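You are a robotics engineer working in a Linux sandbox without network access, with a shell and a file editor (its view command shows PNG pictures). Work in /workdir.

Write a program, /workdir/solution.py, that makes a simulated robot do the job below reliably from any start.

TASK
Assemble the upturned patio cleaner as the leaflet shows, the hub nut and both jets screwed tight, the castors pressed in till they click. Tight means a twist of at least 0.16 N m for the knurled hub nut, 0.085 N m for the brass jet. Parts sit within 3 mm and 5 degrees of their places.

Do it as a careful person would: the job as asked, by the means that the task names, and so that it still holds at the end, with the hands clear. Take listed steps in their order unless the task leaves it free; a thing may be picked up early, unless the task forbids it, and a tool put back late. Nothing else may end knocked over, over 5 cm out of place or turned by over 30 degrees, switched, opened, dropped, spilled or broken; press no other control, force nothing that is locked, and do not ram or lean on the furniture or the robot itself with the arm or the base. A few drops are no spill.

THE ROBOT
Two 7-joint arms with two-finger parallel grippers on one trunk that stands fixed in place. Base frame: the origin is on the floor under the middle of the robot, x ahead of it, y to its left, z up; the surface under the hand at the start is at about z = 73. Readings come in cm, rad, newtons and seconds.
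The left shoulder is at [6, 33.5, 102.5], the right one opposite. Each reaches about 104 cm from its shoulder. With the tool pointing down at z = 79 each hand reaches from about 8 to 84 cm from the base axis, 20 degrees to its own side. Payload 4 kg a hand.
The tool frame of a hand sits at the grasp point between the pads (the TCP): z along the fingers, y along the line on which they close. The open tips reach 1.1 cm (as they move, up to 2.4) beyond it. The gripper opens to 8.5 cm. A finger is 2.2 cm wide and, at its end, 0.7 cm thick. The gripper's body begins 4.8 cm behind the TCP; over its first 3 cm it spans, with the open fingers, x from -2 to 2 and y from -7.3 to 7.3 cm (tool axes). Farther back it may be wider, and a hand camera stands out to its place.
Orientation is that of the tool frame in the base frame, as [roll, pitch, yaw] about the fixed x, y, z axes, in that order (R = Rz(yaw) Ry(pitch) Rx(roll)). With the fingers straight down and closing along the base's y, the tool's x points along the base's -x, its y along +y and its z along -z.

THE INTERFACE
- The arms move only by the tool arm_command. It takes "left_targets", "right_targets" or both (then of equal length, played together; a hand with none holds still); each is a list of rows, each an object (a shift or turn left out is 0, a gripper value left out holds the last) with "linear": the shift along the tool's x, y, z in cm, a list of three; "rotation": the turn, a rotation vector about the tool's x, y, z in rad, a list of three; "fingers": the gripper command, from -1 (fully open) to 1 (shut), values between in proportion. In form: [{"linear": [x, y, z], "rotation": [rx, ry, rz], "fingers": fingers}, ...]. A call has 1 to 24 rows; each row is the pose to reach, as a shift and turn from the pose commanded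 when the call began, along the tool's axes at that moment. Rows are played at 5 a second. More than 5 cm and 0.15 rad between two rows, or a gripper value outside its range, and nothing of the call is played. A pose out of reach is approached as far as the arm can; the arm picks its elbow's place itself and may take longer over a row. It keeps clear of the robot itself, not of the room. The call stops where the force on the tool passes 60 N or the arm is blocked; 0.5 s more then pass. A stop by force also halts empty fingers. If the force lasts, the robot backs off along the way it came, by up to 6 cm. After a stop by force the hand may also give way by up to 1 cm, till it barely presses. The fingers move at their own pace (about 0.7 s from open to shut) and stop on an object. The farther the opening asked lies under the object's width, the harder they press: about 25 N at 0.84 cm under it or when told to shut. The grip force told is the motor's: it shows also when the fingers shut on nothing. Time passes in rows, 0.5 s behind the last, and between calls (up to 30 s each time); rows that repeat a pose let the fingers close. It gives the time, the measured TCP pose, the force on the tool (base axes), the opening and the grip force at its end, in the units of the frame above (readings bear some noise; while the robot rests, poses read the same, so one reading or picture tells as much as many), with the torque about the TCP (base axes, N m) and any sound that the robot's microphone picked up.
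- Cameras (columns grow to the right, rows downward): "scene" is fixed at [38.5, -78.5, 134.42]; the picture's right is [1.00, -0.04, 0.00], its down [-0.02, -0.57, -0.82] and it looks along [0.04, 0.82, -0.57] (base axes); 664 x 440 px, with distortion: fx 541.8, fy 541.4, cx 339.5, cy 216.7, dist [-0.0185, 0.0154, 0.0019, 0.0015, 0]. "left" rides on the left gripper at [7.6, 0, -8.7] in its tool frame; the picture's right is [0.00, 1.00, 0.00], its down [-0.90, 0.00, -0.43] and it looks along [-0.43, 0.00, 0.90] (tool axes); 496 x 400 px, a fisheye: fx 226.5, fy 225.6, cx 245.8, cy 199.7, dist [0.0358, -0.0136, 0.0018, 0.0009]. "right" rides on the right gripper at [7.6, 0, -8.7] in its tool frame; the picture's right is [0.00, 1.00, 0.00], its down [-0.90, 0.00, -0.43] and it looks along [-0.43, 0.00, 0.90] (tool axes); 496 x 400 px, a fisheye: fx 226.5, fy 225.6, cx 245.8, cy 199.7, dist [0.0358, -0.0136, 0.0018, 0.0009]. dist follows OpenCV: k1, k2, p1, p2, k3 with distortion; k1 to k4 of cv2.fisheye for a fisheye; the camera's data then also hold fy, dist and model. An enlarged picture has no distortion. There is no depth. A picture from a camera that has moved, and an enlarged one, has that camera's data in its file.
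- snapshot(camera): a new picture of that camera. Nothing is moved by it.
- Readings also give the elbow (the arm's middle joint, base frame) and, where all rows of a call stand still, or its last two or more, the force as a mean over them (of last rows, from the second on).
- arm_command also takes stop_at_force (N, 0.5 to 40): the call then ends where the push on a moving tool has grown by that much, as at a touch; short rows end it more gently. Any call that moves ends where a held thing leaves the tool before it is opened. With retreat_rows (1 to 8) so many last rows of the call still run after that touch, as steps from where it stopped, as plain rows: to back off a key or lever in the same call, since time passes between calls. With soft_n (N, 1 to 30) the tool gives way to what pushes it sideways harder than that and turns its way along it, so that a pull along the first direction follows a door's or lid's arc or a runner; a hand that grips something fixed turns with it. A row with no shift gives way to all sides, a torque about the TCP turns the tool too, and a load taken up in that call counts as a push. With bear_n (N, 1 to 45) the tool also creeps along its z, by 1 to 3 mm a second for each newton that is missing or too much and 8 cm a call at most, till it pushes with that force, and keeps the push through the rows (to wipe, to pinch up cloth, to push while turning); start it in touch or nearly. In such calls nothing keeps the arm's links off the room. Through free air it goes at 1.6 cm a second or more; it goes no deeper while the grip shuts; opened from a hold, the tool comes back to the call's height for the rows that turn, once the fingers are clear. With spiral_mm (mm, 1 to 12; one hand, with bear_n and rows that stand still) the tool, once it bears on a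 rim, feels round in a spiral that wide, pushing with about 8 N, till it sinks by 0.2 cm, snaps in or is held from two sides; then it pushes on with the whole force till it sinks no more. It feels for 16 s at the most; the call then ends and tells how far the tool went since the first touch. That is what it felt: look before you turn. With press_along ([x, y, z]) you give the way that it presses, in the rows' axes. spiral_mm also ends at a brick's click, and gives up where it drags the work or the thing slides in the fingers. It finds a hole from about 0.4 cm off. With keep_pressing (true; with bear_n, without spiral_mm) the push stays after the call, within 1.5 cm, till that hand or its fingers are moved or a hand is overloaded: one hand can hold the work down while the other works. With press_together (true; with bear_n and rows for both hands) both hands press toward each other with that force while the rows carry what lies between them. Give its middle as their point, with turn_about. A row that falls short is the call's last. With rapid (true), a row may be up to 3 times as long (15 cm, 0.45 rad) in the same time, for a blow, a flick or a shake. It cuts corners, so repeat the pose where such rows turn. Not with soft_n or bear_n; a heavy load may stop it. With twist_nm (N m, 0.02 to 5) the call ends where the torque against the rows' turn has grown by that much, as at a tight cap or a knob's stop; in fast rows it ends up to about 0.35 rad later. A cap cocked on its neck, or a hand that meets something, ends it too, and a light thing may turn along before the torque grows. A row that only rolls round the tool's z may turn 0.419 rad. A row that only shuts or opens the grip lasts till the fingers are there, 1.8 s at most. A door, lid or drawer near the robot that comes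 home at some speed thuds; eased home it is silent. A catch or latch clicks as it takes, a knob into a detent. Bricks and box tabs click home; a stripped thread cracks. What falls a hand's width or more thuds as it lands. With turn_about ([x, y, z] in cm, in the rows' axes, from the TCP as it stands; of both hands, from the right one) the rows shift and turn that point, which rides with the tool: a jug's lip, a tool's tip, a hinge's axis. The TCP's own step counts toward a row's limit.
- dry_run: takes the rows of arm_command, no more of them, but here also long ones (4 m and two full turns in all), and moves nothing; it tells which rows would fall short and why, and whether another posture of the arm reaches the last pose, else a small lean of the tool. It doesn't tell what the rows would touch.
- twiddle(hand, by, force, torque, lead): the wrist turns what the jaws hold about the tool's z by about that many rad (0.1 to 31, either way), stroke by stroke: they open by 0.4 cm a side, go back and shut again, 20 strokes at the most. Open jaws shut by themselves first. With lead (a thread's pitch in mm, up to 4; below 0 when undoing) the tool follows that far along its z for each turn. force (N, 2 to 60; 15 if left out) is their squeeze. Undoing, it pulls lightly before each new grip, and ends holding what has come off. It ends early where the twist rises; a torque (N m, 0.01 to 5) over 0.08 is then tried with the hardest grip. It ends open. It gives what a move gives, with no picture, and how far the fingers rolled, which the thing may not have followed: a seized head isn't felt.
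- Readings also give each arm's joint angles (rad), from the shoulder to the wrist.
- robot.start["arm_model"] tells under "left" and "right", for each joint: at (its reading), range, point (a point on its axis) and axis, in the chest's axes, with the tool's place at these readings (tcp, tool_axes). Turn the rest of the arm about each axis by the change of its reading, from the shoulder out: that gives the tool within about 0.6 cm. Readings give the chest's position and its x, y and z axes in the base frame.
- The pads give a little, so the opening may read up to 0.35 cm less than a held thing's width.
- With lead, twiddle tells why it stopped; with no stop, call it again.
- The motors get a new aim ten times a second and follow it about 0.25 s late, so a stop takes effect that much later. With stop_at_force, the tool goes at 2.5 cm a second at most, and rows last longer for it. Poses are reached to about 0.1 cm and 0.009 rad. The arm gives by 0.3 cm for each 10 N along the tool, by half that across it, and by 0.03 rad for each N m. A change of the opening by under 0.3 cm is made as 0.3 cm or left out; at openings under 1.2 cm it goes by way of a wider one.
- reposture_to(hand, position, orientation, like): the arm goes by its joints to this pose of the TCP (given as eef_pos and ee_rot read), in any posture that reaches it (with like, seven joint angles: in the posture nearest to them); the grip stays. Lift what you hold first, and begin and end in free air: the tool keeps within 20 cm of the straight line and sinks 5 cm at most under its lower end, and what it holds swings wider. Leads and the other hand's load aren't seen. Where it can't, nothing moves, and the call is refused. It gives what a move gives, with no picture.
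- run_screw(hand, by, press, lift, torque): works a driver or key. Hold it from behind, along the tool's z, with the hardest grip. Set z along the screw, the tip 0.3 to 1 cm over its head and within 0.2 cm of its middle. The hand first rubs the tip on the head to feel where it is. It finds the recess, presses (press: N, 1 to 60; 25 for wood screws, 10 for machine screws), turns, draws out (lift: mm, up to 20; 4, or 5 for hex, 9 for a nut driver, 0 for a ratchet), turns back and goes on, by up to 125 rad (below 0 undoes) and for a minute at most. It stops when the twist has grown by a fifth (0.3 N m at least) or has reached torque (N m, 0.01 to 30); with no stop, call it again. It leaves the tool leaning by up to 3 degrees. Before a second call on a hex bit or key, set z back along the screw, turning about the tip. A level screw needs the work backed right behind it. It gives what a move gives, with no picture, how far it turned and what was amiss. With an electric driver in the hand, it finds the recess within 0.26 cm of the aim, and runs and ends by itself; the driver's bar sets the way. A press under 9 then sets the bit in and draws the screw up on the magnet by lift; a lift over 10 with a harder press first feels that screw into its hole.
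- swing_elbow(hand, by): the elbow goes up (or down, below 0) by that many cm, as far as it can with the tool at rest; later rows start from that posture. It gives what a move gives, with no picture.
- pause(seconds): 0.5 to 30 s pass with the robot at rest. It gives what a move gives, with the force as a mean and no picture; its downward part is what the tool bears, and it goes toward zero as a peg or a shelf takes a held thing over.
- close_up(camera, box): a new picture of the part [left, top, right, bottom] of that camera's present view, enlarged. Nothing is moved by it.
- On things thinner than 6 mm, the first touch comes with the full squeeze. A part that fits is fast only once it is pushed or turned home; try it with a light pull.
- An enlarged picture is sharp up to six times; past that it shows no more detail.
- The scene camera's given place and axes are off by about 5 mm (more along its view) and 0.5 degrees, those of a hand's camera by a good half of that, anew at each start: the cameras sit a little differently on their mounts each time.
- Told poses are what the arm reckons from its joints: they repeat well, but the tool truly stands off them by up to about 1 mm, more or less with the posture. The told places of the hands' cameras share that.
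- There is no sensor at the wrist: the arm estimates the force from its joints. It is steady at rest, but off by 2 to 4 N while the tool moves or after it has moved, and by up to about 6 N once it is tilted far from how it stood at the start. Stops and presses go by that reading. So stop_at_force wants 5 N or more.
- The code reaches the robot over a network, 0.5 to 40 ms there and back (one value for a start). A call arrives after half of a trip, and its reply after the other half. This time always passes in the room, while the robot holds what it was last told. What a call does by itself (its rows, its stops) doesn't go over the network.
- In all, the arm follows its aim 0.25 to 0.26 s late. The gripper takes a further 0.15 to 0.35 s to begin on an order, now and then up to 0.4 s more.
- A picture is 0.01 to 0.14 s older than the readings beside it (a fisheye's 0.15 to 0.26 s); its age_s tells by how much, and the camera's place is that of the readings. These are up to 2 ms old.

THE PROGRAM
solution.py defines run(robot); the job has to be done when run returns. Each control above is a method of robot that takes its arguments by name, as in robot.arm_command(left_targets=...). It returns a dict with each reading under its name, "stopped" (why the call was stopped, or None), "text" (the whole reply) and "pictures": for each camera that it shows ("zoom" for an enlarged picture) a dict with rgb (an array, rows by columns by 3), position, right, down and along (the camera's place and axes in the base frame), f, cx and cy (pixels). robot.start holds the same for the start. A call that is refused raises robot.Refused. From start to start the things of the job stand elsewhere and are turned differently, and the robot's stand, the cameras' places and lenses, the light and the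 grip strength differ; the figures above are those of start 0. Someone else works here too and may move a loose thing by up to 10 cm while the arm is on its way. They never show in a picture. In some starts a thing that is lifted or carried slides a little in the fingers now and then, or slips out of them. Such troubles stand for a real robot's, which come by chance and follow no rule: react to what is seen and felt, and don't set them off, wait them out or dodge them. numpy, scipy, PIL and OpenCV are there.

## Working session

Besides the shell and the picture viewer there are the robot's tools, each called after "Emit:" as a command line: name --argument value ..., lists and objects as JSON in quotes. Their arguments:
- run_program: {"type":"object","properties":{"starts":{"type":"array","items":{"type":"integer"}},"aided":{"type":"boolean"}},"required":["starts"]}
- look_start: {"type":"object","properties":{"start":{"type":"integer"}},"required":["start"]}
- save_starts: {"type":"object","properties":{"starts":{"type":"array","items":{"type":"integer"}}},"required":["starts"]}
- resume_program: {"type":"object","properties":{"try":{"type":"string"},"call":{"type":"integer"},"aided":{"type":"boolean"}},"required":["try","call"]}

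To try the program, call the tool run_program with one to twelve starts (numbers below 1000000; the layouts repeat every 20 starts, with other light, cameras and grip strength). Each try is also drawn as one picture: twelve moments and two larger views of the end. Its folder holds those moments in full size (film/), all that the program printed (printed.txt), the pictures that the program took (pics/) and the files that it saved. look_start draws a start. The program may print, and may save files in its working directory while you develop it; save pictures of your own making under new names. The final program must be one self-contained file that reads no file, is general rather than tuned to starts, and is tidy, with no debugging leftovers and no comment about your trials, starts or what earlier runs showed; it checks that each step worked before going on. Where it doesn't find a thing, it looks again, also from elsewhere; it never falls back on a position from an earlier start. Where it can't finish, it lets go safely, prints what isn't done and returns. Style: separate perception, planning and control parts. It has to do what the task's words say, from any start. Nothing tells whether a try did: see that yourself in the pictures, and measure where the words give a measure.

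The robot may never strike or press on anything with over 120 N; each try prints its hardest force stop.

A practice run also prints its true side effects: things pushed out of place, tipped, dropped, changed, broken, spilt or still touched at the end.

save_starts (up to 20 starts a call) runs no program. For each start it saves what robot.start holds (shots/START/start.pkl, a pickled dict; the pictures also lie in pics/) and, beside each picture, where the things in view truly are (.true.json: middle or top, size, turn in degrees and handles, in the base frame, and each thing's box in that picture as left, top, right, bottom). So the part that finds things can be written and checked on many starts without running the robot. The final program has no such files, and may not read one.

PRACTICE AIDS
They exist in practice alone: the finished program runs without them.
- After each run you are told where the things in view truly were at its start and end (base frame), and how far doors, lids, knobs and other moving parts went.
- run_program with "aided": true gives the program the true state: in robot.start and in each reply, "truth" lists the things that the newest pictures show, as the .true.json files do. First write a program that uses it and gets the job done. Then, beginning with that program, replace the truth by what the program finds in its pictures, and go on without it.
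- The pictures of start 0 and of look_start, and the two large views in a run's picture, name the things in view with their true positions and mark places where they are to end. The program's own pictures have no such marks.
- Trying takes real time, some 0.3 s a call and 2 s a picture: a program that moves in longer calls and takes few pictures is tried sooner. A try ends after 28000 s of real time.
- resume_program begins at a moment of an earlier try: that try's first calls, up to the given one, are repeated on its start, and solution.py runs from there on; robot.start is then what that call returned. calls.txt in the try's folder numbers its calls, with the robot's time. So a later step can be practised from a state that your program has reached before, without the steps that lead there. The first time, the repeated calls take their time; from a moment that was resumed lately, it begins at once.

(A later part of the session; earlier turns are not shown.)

View /tmp/m.png

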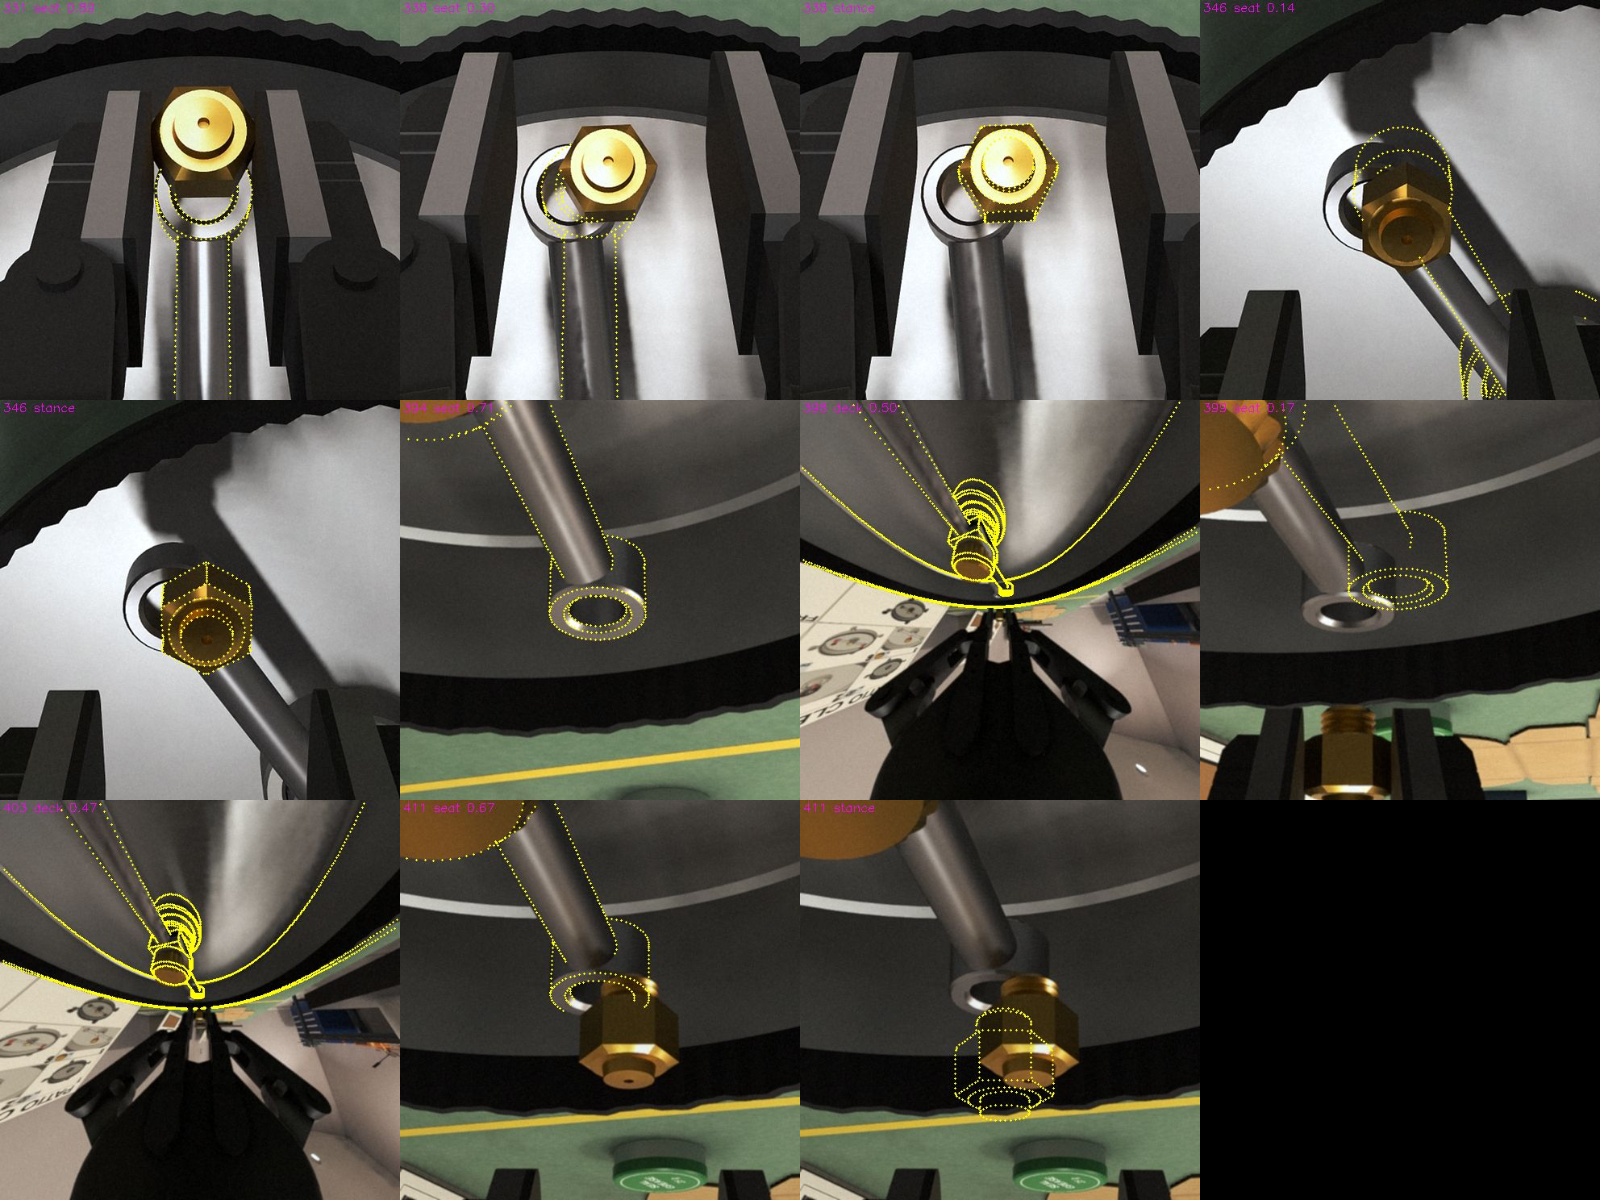

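```bash
cd /workdir && wc -l src/* && cat src/i_task.py
```

```text
   133 src/a_geometry.py
   157 src/b_solids.py
   231 src/c_models.py
   237 src/d_vision.py
   455 src/e_perception.py
    66 src/f_kinematics.py
   478 src/g_planning.py
   217 src/h_control.py
   551 src/i_task.py
  2525 total


# ======================================================================================
# The job
# ======================================================================================

SURVEY_HEIGHT = 98.0
STATIONS = {"left": [(35, 31), (59, 31), (59, 11), (35, 11)], "right": [(35, -28), (59, -28), (59, -9), (35, -9)]}
SURVEY_SHIFTS = [(0, 0), (-3, 4), (-1, -4)]
SETBACKS_ALLOWED = 6


class Job:
    def __init__(self, robot):
        self.link = Link(robot)
        self.arms = [Arm(self.link, side) for side in STATIONS]
        self.bench = Bench()
        self.done = set()
        self.seen = set()
        self.searched = set()
        self.lost = set()
        self.touched_up = set()
        self.clicks_before = {}
        self.surveys = 0
        self.stale = True
        self.errand = None

    # Getting about

    def park(self, arm):
        if not arm.parked:
            self.cross(arm, pointing_down((32, arm.sign * 50, 104), math.pi))
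            arm.parked = True

    def cross(self, arm, target):
        route = Planner(self.bench).route(arm, target)
        if route is None:
            raise Setback(f"the {arm.side} arm can't reach its pose", changed=False)
        arm.cross(*route, target)

    def lift(self, arm):
        """Rise until the hand and its load are above the deck and all on it."""
        arm.rise(TABLE + HOVER - apply(arm.pose, arm.bulk)[:, 2].min())

    def travel(self, arm, target):
        """Go to a pose over the table, with the other arm out of the way."""
        for other in self.arms:
            if other is not arm:
                self.lift(other)
                self.park(other)
        self.errand = arm, target
        if math.hypot(*difference(arm.pose, target)[:2]) < 1.5 and angle_between(arm.pose, target) < 0.2:
            arm.reach(target)
            return
        self.lift(arm)
        spare = max(0.0, TABLE + HOVER - apply(target, arm.bulk)[:, 2].min())
        self.cross(arm, raised(target, spare))
        if spare > 0.3:
            arm.reach(target)

    # Looking

    def survey(self):
        """Look over the whole table, each time from other places."""
        offset = SURVEY_SHIFTS[self.surveys % len(SURVEY_SHIFTS)]
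        self.surveys += 1
        wide, close = [], []
        for arm in sorted(self.arms, key=lambda arm: arm.parked):
            for station in STATIONS[arm.side]:
                below = np.r_[np.add(station, offset), TABLE]
                self.travel(arm, pointing_down((below[0] - EYE[0], below[1], SURVEY_HEIGHT), math.pi))
                if not arm.load:
                    arm.set_gap(OPEN)
                    if arm.mount_match < 0.88:
                        arm.calibrate()
                wide.append(arm.look(below, 18.5))
                close += [arm.look(below + corner, 9.0) for corner in grid((-6.5, 6.5), (-5.5, 5.5), [0.0])]
                for view in wide[-1:] + close[-4:] if arm.load else ():
                    view.paint(view.clear, apply(arm.pose, arm.load.bulk), 0, 0.4)
        missing = [seat.kind for step in STEPS for seat in step if seat not in self.bench.fitted]
        for arm in self.arms:
            if arm.load:
                missing.remove(arm.load.kind)
        self.searched.clear()
        if not self.bench.update(wide, close, {kind: missing.count(kind) for kind in missing}):
            raise Setback("the deck isn't to be seen")
        self.stale = False

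    def look_at_part(self, arm, part, afresh, reach=1.5):
        """Bring a loose part's pose up to date from where the hand is; afresh, all its poses are weighed anew."""
        kind = part.kind
        view = arm.look(part.middle, kind.radius + reach + 0.3)
        screens = [thing.screen for thing in self.bench.things if thing is not part and thing.away(part.middle) < 20]
        shown = in_sight(kind.shape.cloud[::20], part.pose, view, screens).mean()
        if shown < 0.2:
            if afresh:
                raise Setback(f"the {kind.name} is hidden from the hand's camera", changed=False)
            return
        seen = settle(kind, part.pose, [view], screens, (0.2, 0.12, 0.07, 0.04, 0.025, 0.02))
        if shown < 0.5 and seen.score > 0.25:
            part.pose = seen.pose
            return
        if afresh or seen.score < 0.6:
            tile = np.r_[part.middle[:2], self.bench.ground(part.middle)]
            poses = [*kind.rests, *kind.perches, *kind.falls]
            seen = likeliest(seen, *search(kind, poses, [view], [tile], reach, screens))
        tumbled = settle(kind, seen.pose, [view], screens, tumbled=True)
        if max(seen.score, tumbled.score) < 0.6:
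            tumbled = likeliest(tumbled, find_tumbled(part, view, screens))
        if tumbled.score > max(0.55, seen.score + 0.05):
            seen = self.bench.surfaced(tumbled, view)
        if seen.score < 0.45 or self.bench.is_seated(seen) and not self.bench.is_seated(part):
            self.bench.mirages.append(part)
            raise Setback(f"the {kind.name} isn't where it was seen")
        part.pose, part.score = seen.pose, seen.score

    def look_in_hand(self, arm):
        held = arm.held
        seen = find_held(held.kind, held.pose, arm.pose, arm.look(held.middle, min(held.kind.radius + 1.0, 6.0)))
        if seen.score < 0.35:
            raise Setback(f"the {held.kind.name} can't be made out in the fingers", changed=False)
        arm.load.grasp.tool = inverse(seen.pose) @ arm.pose

    def look_at_seat(self, arm, seat, covered=False):
        """Bring the deck's pose up to date, as this arm sees it at a seat, covered or not; gives the close picture."""
        bench = self.bench
        screens = [arm.held.screen] if arm.load else []
        if not bench.follow_deck(arm.look((bench.deck.pose + bench.home(seat))[:3, 3] / 2, 14.0), screens):
            raise Setback("the deck isn't where it was seen")
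        view = arm.look(bench.home(seat)[:3, 3] + UP, 3.8)
        screens.append((Shape(BOWL), bench.deck.pose))
        if seat in bench.fitted:
            screens.append(bench.part_on(seat).screen)
        place = bench.place(seat)[:3, 3]
        for reach in (0.3, 1.0):
            pose, score = find_near(bench.assembly(seat), bench.deck.pose, place, view, screens, reach)
            if score > 0.4:
                bench.deck.pose = shift(*apply(pose, place) - bench.home(seat)[:3, 3]) @ bench.deck.pose
                bench.vote_on_key(pose, view, screens)
                return view
            if covered:
                return view
        raise Setback(f"the {seat.kind.name}'s seat can't be made out")

    def inspect(self, arm, seat):
        """Look how the part stands on its seat, and note that; gives its height over its place."""
        bench = self.bench
        view = self.look_at_seat(arm, seat, covered=True)
        screens = [(Shape(BOWL, *bench.assembly(seat).solids), bench.deck.pose)]
        seen = find_seated(seat, bench.home(seat), heading(bench.fitted.pop(seat)[:3, 0]), view, screens)
        if seen.score < 0.4:
            raise Missing(f"the {seat.kind.name} isn't on its seat")
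        stance = inverse(bench.home(seat)) @ seen.pose
        highest = seat.slack + (0.6 if seat.twist else 0.35)
        if math.hypot(*stance[:2, 3]) > 0.35 or stance[2, 3] > highest or lean(stance) > 0.15:
            bench.loose.append(seen)
            raise Setback(f"the {seat.kind.name} doesn't sit right", changed=False)
        yaw = 0.0 if seat.kind is BAR else heading(stance[:3, 0])
        bench.fitted[seat] = shift(z=np.clip(stance[2, 3], 0, seat.slack)) @ turn(z=yaw)
        self.seen.add(seat)
        return stance[2, 3]

    def visit(self, seat):
        """Go and inspect a seat."""
        over = self.bench.home(seat)[:3, 3] + (seat.kind.radius if seat.kind is CASTOR else 0.0) * UP + 6.0 * UP
        arm, _ = self.come_over(seat, [pointing_down(over, index * math.pi / 6) for index in range(12)], 4.0)
        arm.set_gap(4.0)
        self.inspect(arm, seat)

    def look_for_strays(self, seats):
        """Look whether a part stands on a seat unnoticed, if one is missing or was lost; tells whether so."""
        bench, kind = self.bench, seats[0].kind
        for seat in seats:
            if seat not in self.searched and (kind in self.lost or len(bench.loose_of(kind)) < len(seats)):
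                self.searched.add(seat)
                self.seen.discard(seat)
                self.clicks_before.setdefault(seat, self.link.clicks)
                bench.fitted[seat] = np.eye(4)
                bench.loose = [part for part in bench.loose if not bench.is_seated(part)]
                with contextlib.suppress(Missing):
                    self.visit(seat)
                    for part in sorted(bench.loose_of(kind), key=lambda part: -part.score)[len(seats) - 1:]:
                        bench.loose.remove(part)
                    return True
        self.lost.discard(kind)
        return False

    # Handling

    def choose(self, seats):
        """A loose part for one of these seats, and the goals of its next move."""
        parts = self.bench.loose_of(seats[0].kind)
        if not parts:
            raise Setback(f"no {seats[0].kind.name} is to be seen")
        goals = seat_goals(self.bench, seats)
        planners = [(Planner(self.bench, part, seats), part) for part in parts]
        options = [(planner.transfer(self.arms, part, goals), goals) for planner, part in planners]
        for planner, part in planners:
            if not any(move and move.cost < 4.5 for move, _ in options):
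                options.append(planner.detour(self.arms, part, goals))
        if not any(move for move, _ in options):
            options = [(planner.free(self.arms, part), []) for planner, part in planners]
        options = [(move, goals) for move, goals in options if move]
        if not options:
            raise Setback(f"there is no way to take the {seats[0].kind.name}")
        return min(options, key=lambda option: option[0].cost)

    def close_in(self, move, goals, seats):
        """Bring the hand to just over a part, looking and planning anew on the way; gives the move."""
        arm, part = move.arm, move.part
        sliding = isinstance(move, Slide)
        stages = [HOVER] if sliding else [HOVER, CLOSE_LOOK]
        heights = list(stages)
        for attempt in range(6):
            aimed = part.pose @ move.grasp.tool
            self.travel(arm, raised(aimed, heights[0]))
            high = heights.pop(0) == HOVER
            arm.set_gap(OPEN if high else move.grasp.width + move.grasp.spare)
            from_hub = self.bench.deck.away(part.middle)
            if high and from_hub < DECK_WALL + 3.0:
                if not self.bench.follow_deck(arm.look(self.bench.deck.middle, 14.0), []) and from_hub < DECK_WALL:
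                    raise Setback("the deck isn't where it was seen")
            self.look_at_part(arm, part, afresh=high)
            if attempt < 2 or not is_near(part.pose @ move.grasp.tool, aimed, 0.3, 0.1):
                planner = Planner(self.bench, part, seats)
                move = planner.free([arm], part) if sliding else planner.transfer([arm], part, goals)
            if move is None:
                raise Setback(f"the {part.kind.name} lies otherwise than planned for", changed=False)
            tool = part.pose @ move.grasp.tool
            if not is_near(tool, aimed, 1.5, 0.2):
                heights = list(stages)
            if not heights:
                arm.set_gap(move.grasp.width + move.grasp.spare)
                arm.reach(raised(tool, 2.0))
                return move
        raise Setback(f"the {part.kind.name} doesn't look the same twice")

    def slide(self, move):
        """Move a part along the ground, and look how far it went."""
        arm, part = move.arm, move.part
        tool, start, length = part.pose @ move.grasp.tool, part.middle, np.linalg.norm(move.stroke)
        self.bench.vain_slides.append((part.kind, move.manner))
        if not arm.touch_down(raised(tool, 0.05), 0.3, 6.0):
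            raise Setback(f"a finger met something at the {part.kind.name}")
        if move.manner == "press":
            arm.bear(8.0, 24, way=move.stroke)
        elif move.manner == "pinch":
            arm.line(shift(*move.approach) @ arm.pose, 0.2, touch=7.0)
            arm.set_gap(0.0)
            arm.line(shift(*move.stroke) @ raised(arm.pose, 0.05), 0.3, touch=7.0)
            arm.set_gap(arm.gap + move.grasp.spare)
        else:
            arm.line(shift(*move.approach + move.stroke) @ arm.pose, 0.2, touch=7.0)
            arm.line(raised(tool, 0.1), 0.5)
        self.lift(arm)
        arm.set_gap(OPEN)
        part.pose, self.stale = shift(*move.stroke / 2) @ part.pose, True
        self.look_at_part(arm, part, afresh=True, reach=1.5 + length / 2)
        self.stale = False
        if np.linalg.norm(part.middle - start) > 0.3 * length:
            self.bench.vain_slides.pop()

    def pick(self, move):
        """Take a part from just over it."""
        arm, part = move.arm, move.part
        tool = part.pose @ move.grasp.tool
        if not arm.touch_down(tool, 0.4, 7.0):
            raise Setback(f"a finger met something at the {part.kind.name}")
        centred = arm.pose @ shift(y=(inverse(arm.pose) @ tool)[1, 3])
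        grasp = dataclasses.replace(move.grasp, tool=inverse(part.pose) @ centred)
        arm.set_gap(0.0)
        if not -0.45 < arm.gap - grasp.width < 0.3:
            raise Setback(f"the fingers missed the {part.kind.name}")
        self.bench.loose.remove(part)
        arm.load = Load(part.kind, grasp, part.pose)
        self.lift(arm)

    def let_go(self, arm):
        """Open the fingers a little, and rise clear of the part."""
        arm.set_gap(arm.gap + 1.1)
        closing = arm.pose[:3, 1]
        arm.line(shift(*4.0 * unit(UP - closing * closing[2])) @ arm.pose, 2.0)

    def lay_down(self, arm, goals):
        """Put the held part on the table, in one of these poses if it can be."""
        kind, grasp = arm.load.kind, arm.load.grasp
        goal, cost = Planner(self.bench).placing(arm, grasp, goals)
        pose, tool = (goal.pose, grasp.swung()) if np.isfinite(cost) else (arm.load.origin, grasp.tool)
        start, *way = descent(pose, tool, grasp.hinge)
        self.travel(arm, start)
        for waypoint in way:
            arm.reach(waypoint)
        if not arm.touch_down(raised(pose @ tool, -0.05), 0.2, 6.0) and distance(arm.pose, pose @ tool) > 1.0:
            raise Setback(f"something lies where the {kind.name} was to go")
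        self.bench.loose.append(fallen(kind, pose))
        self.let_go(arm)

    def aim(self, arm, seats):
        """Carry the held part to just over a seat, looking at both on the way; gives the goal."""
        def best_goal():
            goal, cost = Planner(self.bench, seats=seats).placing(arm, arm.load.grasp, seat_goals(self.bench, seats))
            if not np.isfinite(cost):
                raise Setback(f"the {arm.load.kind.name} can't be fitted as it is held", changed=False)
            return goal

        goal, near = best_goal(), False
        for _ in range(6):
            seats = [goal.seat]
            aimed = goal.pose @ arm.load.grasp.tool
            self.travel(arm, raised(aimed, goal.seat.entry + 2.0 if near else TABLE + HOVER - goal.pose[2, 3]))
            self.look_in_hand(arm)
            self.look_at_seat(arm, goal.seat, covered=near)
            goal = best_goal()
            tool = goal.pose @ arm.load.grasp.tool
            if near and is_near(tool, aimed, 0.4, 0.1):
                return goal
            near = is_near(tool, aimed, 1.5, 0.2)
        raise Setback(f"the {arm.load.kind.name} can't be lined up with its seat", changed=False)

    def insert(self, arm, seats):
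        """Set the held part on one of the seats, as far as it goes without fastening, and let go."""
        goal = self.aim(arm, seats)
        seat, home = goal.seat, goal.pose @ arm.load.grasp.tool

        def height():
            return arm.pose[2, 3] - home[2, 3] - seat.slack

        self.clicks_before[seat] = self.link.clicks
        self.seen.discard(seat)
        self.searched.add(seat)
        arm.reach(raised(home, seat.entry + 0.35), 1.0)
        arm.line(raised(home, seat.slack - 0.15), 0.1 if seat.twist else 0.25, touch=6.0)
        if not seat.twist:
            for spiral in (None, 4.0, 4.0, 4.0):
                if height() > 0.3:
                    arm.bear(9.0, 3 if spiral else 14, spiral)
            if height() > 0.3:
                raise Setback(f"the {seat.kind.name} doesn't go onto its seat", changed=False)
            if seat.kind is not CASTOR:
                arm.bear(15.0, 8)
        self.bench.fitted[seat] = inverse(self.bench.home(seat)) @ arm.held.pose
        self.let_go(arm)
        return seat

    def come_over(self, seat, tools, gap, spare=0.0):
        """Bring a hand over a fitted part, above the cheapest of these tool poses; gives the arm and its index."""
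        planner = Planner(self.bench, seats=[seat])
        costs = np.array([planner.costs(arm, tools, gap, spare, at_seat=True) + arm.parked for arm in self.arms])
        if not np.isfinite(costs.min()):
            raise Setback(f"no hand can get at the {seat.kind.name}", changed=False)
        side, index = np.unravel_index(costs.argmin(), costs.shape)
        self.travel(self.arms[side], raised(tools[index], 5.0))
        return self.arms[side], index

    def screw(self, seat):
        """Screw a part down until its twist is reached."""
        bench, width = self.bench, seat.kind.grips[0].width
        height = (0.9 if seat.kind is JET else 0.4) + tip_depth(width)

        def tools():
            yaw = heading(bench.part_on(seat).pose[:3, 0])
            return [pointing_down(bench.home(seat)[:3, 3] + height * UP, yaw + side * math.pi / 3) for side in range(6)]

        for _ in range(6):
            arm, _ = self.come_over(seat, tools(), width, 1.2)
            self.inspect(arm, seat)
            tool = min(tools(), key=lambda tool: angle_between(tool, arm.pose))
            arm.set_gap(width + 1.2)
            arm.reach(raised(tool, 2.5))
            for _ in range(3):
                arm.reach(frame(tool[:3, 3], arm.pose), 0.5, touch=8.0)
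                tight = arm.twiddle(7.0, seat.twist) and arm.twiddle(1.0, seat.twist)
                arm.set_gap(width + 1.2)
                if tight:
                    break
            arm.rise(5.0)
            if self.inspect(arm, seat) < 0.22 and tight:
                return
        raise Setback(f"the {seat.kind.name} doesn't screw down", changed=False)

    def swivel(self, seat):
        """Turn a castor that stands in its socket, by its wheel's faces, till it trails as the leaflet shows."""
        bench, width = self.bench, 1.26

        def tool(yaw):
            pose = bench.part_on(seat).pose
            return pointing_down(pose[:3, 3] + (WHEEL[2, 3] + 0.7 + tip_depth(width)) * UP, heading(pose[:3, 0]) + yaw)

        def error():
            return wrap(trailing_yaw(bench.deck) - heading(bench.fitted[seat][:3, 0]))

        for _ in range(3):
            if abs(error()) < 0.05:
                return
            arm, side = self.come_over(seat, [tool(0.0), tool(math.pi)], width + 1.2)
            self.inspect(arm, seat)
            start, sweep = tool(side * math.pi), error()
            room = arm.kinematics.limits[6] - arm.joints[6]
            sweep = np.clip(sweep, 0.15 - room[1], -0.15 - room[0])
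            arm.set_gap(width + 1.2)
            arm.reach(raised(start, 1.5))
            arm.reach(start, 0.5, touch=8.0)
            arm.set_gap(width - 0.3)
            for _ in range(2):
                arm.line(arm.pose @ turn(z=-sweep / 2), touch=15.0)
            bench.fitted[seat] = bench.fitted[seat] @ turn(z=sweep)
            self.let_go(arm)
            self.inspect(arm, seat)

    def press(self, seat):
        """Press a castor's wheel with the shut fingers until it clicks."""
        def tool(yaw):
            top = apply(self.bench.part_on(seat).pose, (-0.6, 0, WHEEL[2, 3] + 1.5))
            return pointing_down(top + tip_depth(0.0) * UP, yaw)

        angles = np.arange(12) * math.pi / 6
        arm, index = self.come_over(seat, [raised(tool(yaw), 0.2) for yaw in angles], 0.0)
        arm.set_gap(4.0)
        self.inspect(arm, seat)
        for force in (30.0, 37.0, 44.0):
            arm.set_gap(0.0)
            arm.reach(raised(tool(angles[index]), 0.6), 1.0)
            arm.line(raised(tool(angles[index]), -0.3), 0.15, touch=6.0)
            arm.bear(force, 16)
            arm.reach(raised(tool(angles[index]), 5.0), touch=None)
            arm.set_gap(4.0)
            if self.inspect(arm, seat) < 0.25 and self.link.clicks > self.clicks_before[seat]:
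                return
        raise Setback("the castor doesn't click", changed=False)

    def centre_bar(self, seat):
        """Shut the fingers on the bar's tube where it should be, which takes up its play on the key."""
        bench = self.bench

        def tools():
            middle = bench.deck.pose @ seat.place
            return [pointing_down(apply(middle, (x, 0, 0.1 + tip_depth(1.0))), heading(middle[:3, 0]) + yaw)
                    for x in (-5.0, 5.0) for yaw in (0.0, math.pi)]

        for _ in range(2):
            if abs(bench.bar_play) < 0.025:
                return
            arm, index = self.come_over(seat, [raised(tool, 1.5) for tool in tools()], 3.2)
            arm.set_gap(3.2)
            self.look_at_seat(arm, seat, covered=True)
            arm.reach(raised(tools()[index], 2.5))
            arm.reach(tools()[index], 0.5, touch=8.0)
            arm.set_gap(0.9)
            self.let_go(arm)
            self.lift(arm)
            self.look_at_seat(arm, seat, covered=True)

    # The steps

    def once(self, touch_up, seat):
        """Make one attempt at something that the job can do without."""
        if seat not in self.touched_up:
            self.touched_up.add(seat)
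            touch_up(seat)

    def advance(self, step):
        """Do the next piece of work on one of the leaflet's steps."""
        started = [seat for seat in step if seat in self.bench.fitted and seat not in self.done]
        if not started:
            seats = [seat for seat in step if seat not in self.done]
            if self.look_for_strays(seats):
                return
            move, goals = self.choose(seats)
            move = self.close_in(move, goals, seats)
            if isinstance(move, Slide):
                self.slide(move)
                return
            self.pick(move)
            if move.goal.seat is None:
                self.lay_down(move.arm, goals)
                return
            started = [self.insert(move.arm, seats)]
            self.inspect(move.arm, started[0])
        seat = started[0]
        if seat not in self.seen:
            self.visit(seat)
        if seat.twist:
            self.screw(seat)
            if seat.kind is JET and self.done.union([seat]).issuperset(step):
                self.once(self.centre_bar, STEPS[2][0])
        elif seat.kind is CASTOR:
            self.once(self.swivel, seat)
            self.press(seat)
        self.done.add(seat)
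        print(f"Fitted: {seat.kind.name}")

    def raise_hands(self):
        """Let go of what a hand has no hold on, and rise clear of the table."""
        for arm in self.arms:
            if not arm.load and arm.pose[2, 3] < TABLE + HOVER and arm.gap > 0.5:
                arm.set_gap(arm.gap + 0.6)
            self.lift(arm)

    def empty_hands(self):
        for arm in self.arms:
            if arm.load:
                planner, part = Planner(self.bench), Thing(arm.load.kind, arm.load.origin)
                goals = [Goal(pose, cost=2.0 * rank) for rank, poses in enumerate(resting_poses(part))
                         for places in planner.free_places(part.kind, poses, part.middle) for pose in places]
                self.lay_down(arm, goals or [Goal(part.pose)])

    def work(self):
        """Take the steps in their order, recovering from setbacks while there is hope."""
        upset = False
        for step in STEPS:
            setbacks, allowed = [], SETBACKS_ALLOWED + 2 * len(step)
            for _ in range(8 * len(step) + 2 * allowed):
                if self.done.issuperset(step) or len(setbacks) > allowed:
                    break
                try:
                    if upset:
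                        self.raise_hands()
                    if self.stale:
                        self.survey()
                    self.empty_hands()
                    upset, self.errand = False, None
                    self.advance(step)
                except Setback as setback:
                    print(f"Setback: {setback}")
                    if self.errand:
                        self.errand[0].mishaps.append(self.errand[1])
                    self.stale |= setback.changed or str(setback) in setbacks[-1:]
                    setbacks, upset = [*setbacks, str(setback)], True
                    if isinstance(setback, Slip):
                        self.lost.add(step[0].kind)
            if not self.done.issuperset(step):
                return

    def finish(self):
        """Leave the hands empty and clear, and tell what isn't done."""
        for tidy in (self.raise_hands, self.empty_hands, self.raise_hands,
                     *(functools.partial(self.park, arm) for arm in self.arms)):
            try:
                tidy()
            except Setback as setback:
                print(f"Setback: {setback}")
        missing = [seat.kind.name for step in STEPS for seat in step if seat not in self.done]
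        print(f"Not done: {', '.join(missing)}" if missing else "The patio cleaner is assembled.")


def run(robot):
    job = Job(robot)
    try:
        job.work()
    finally:
        job.finish()
```

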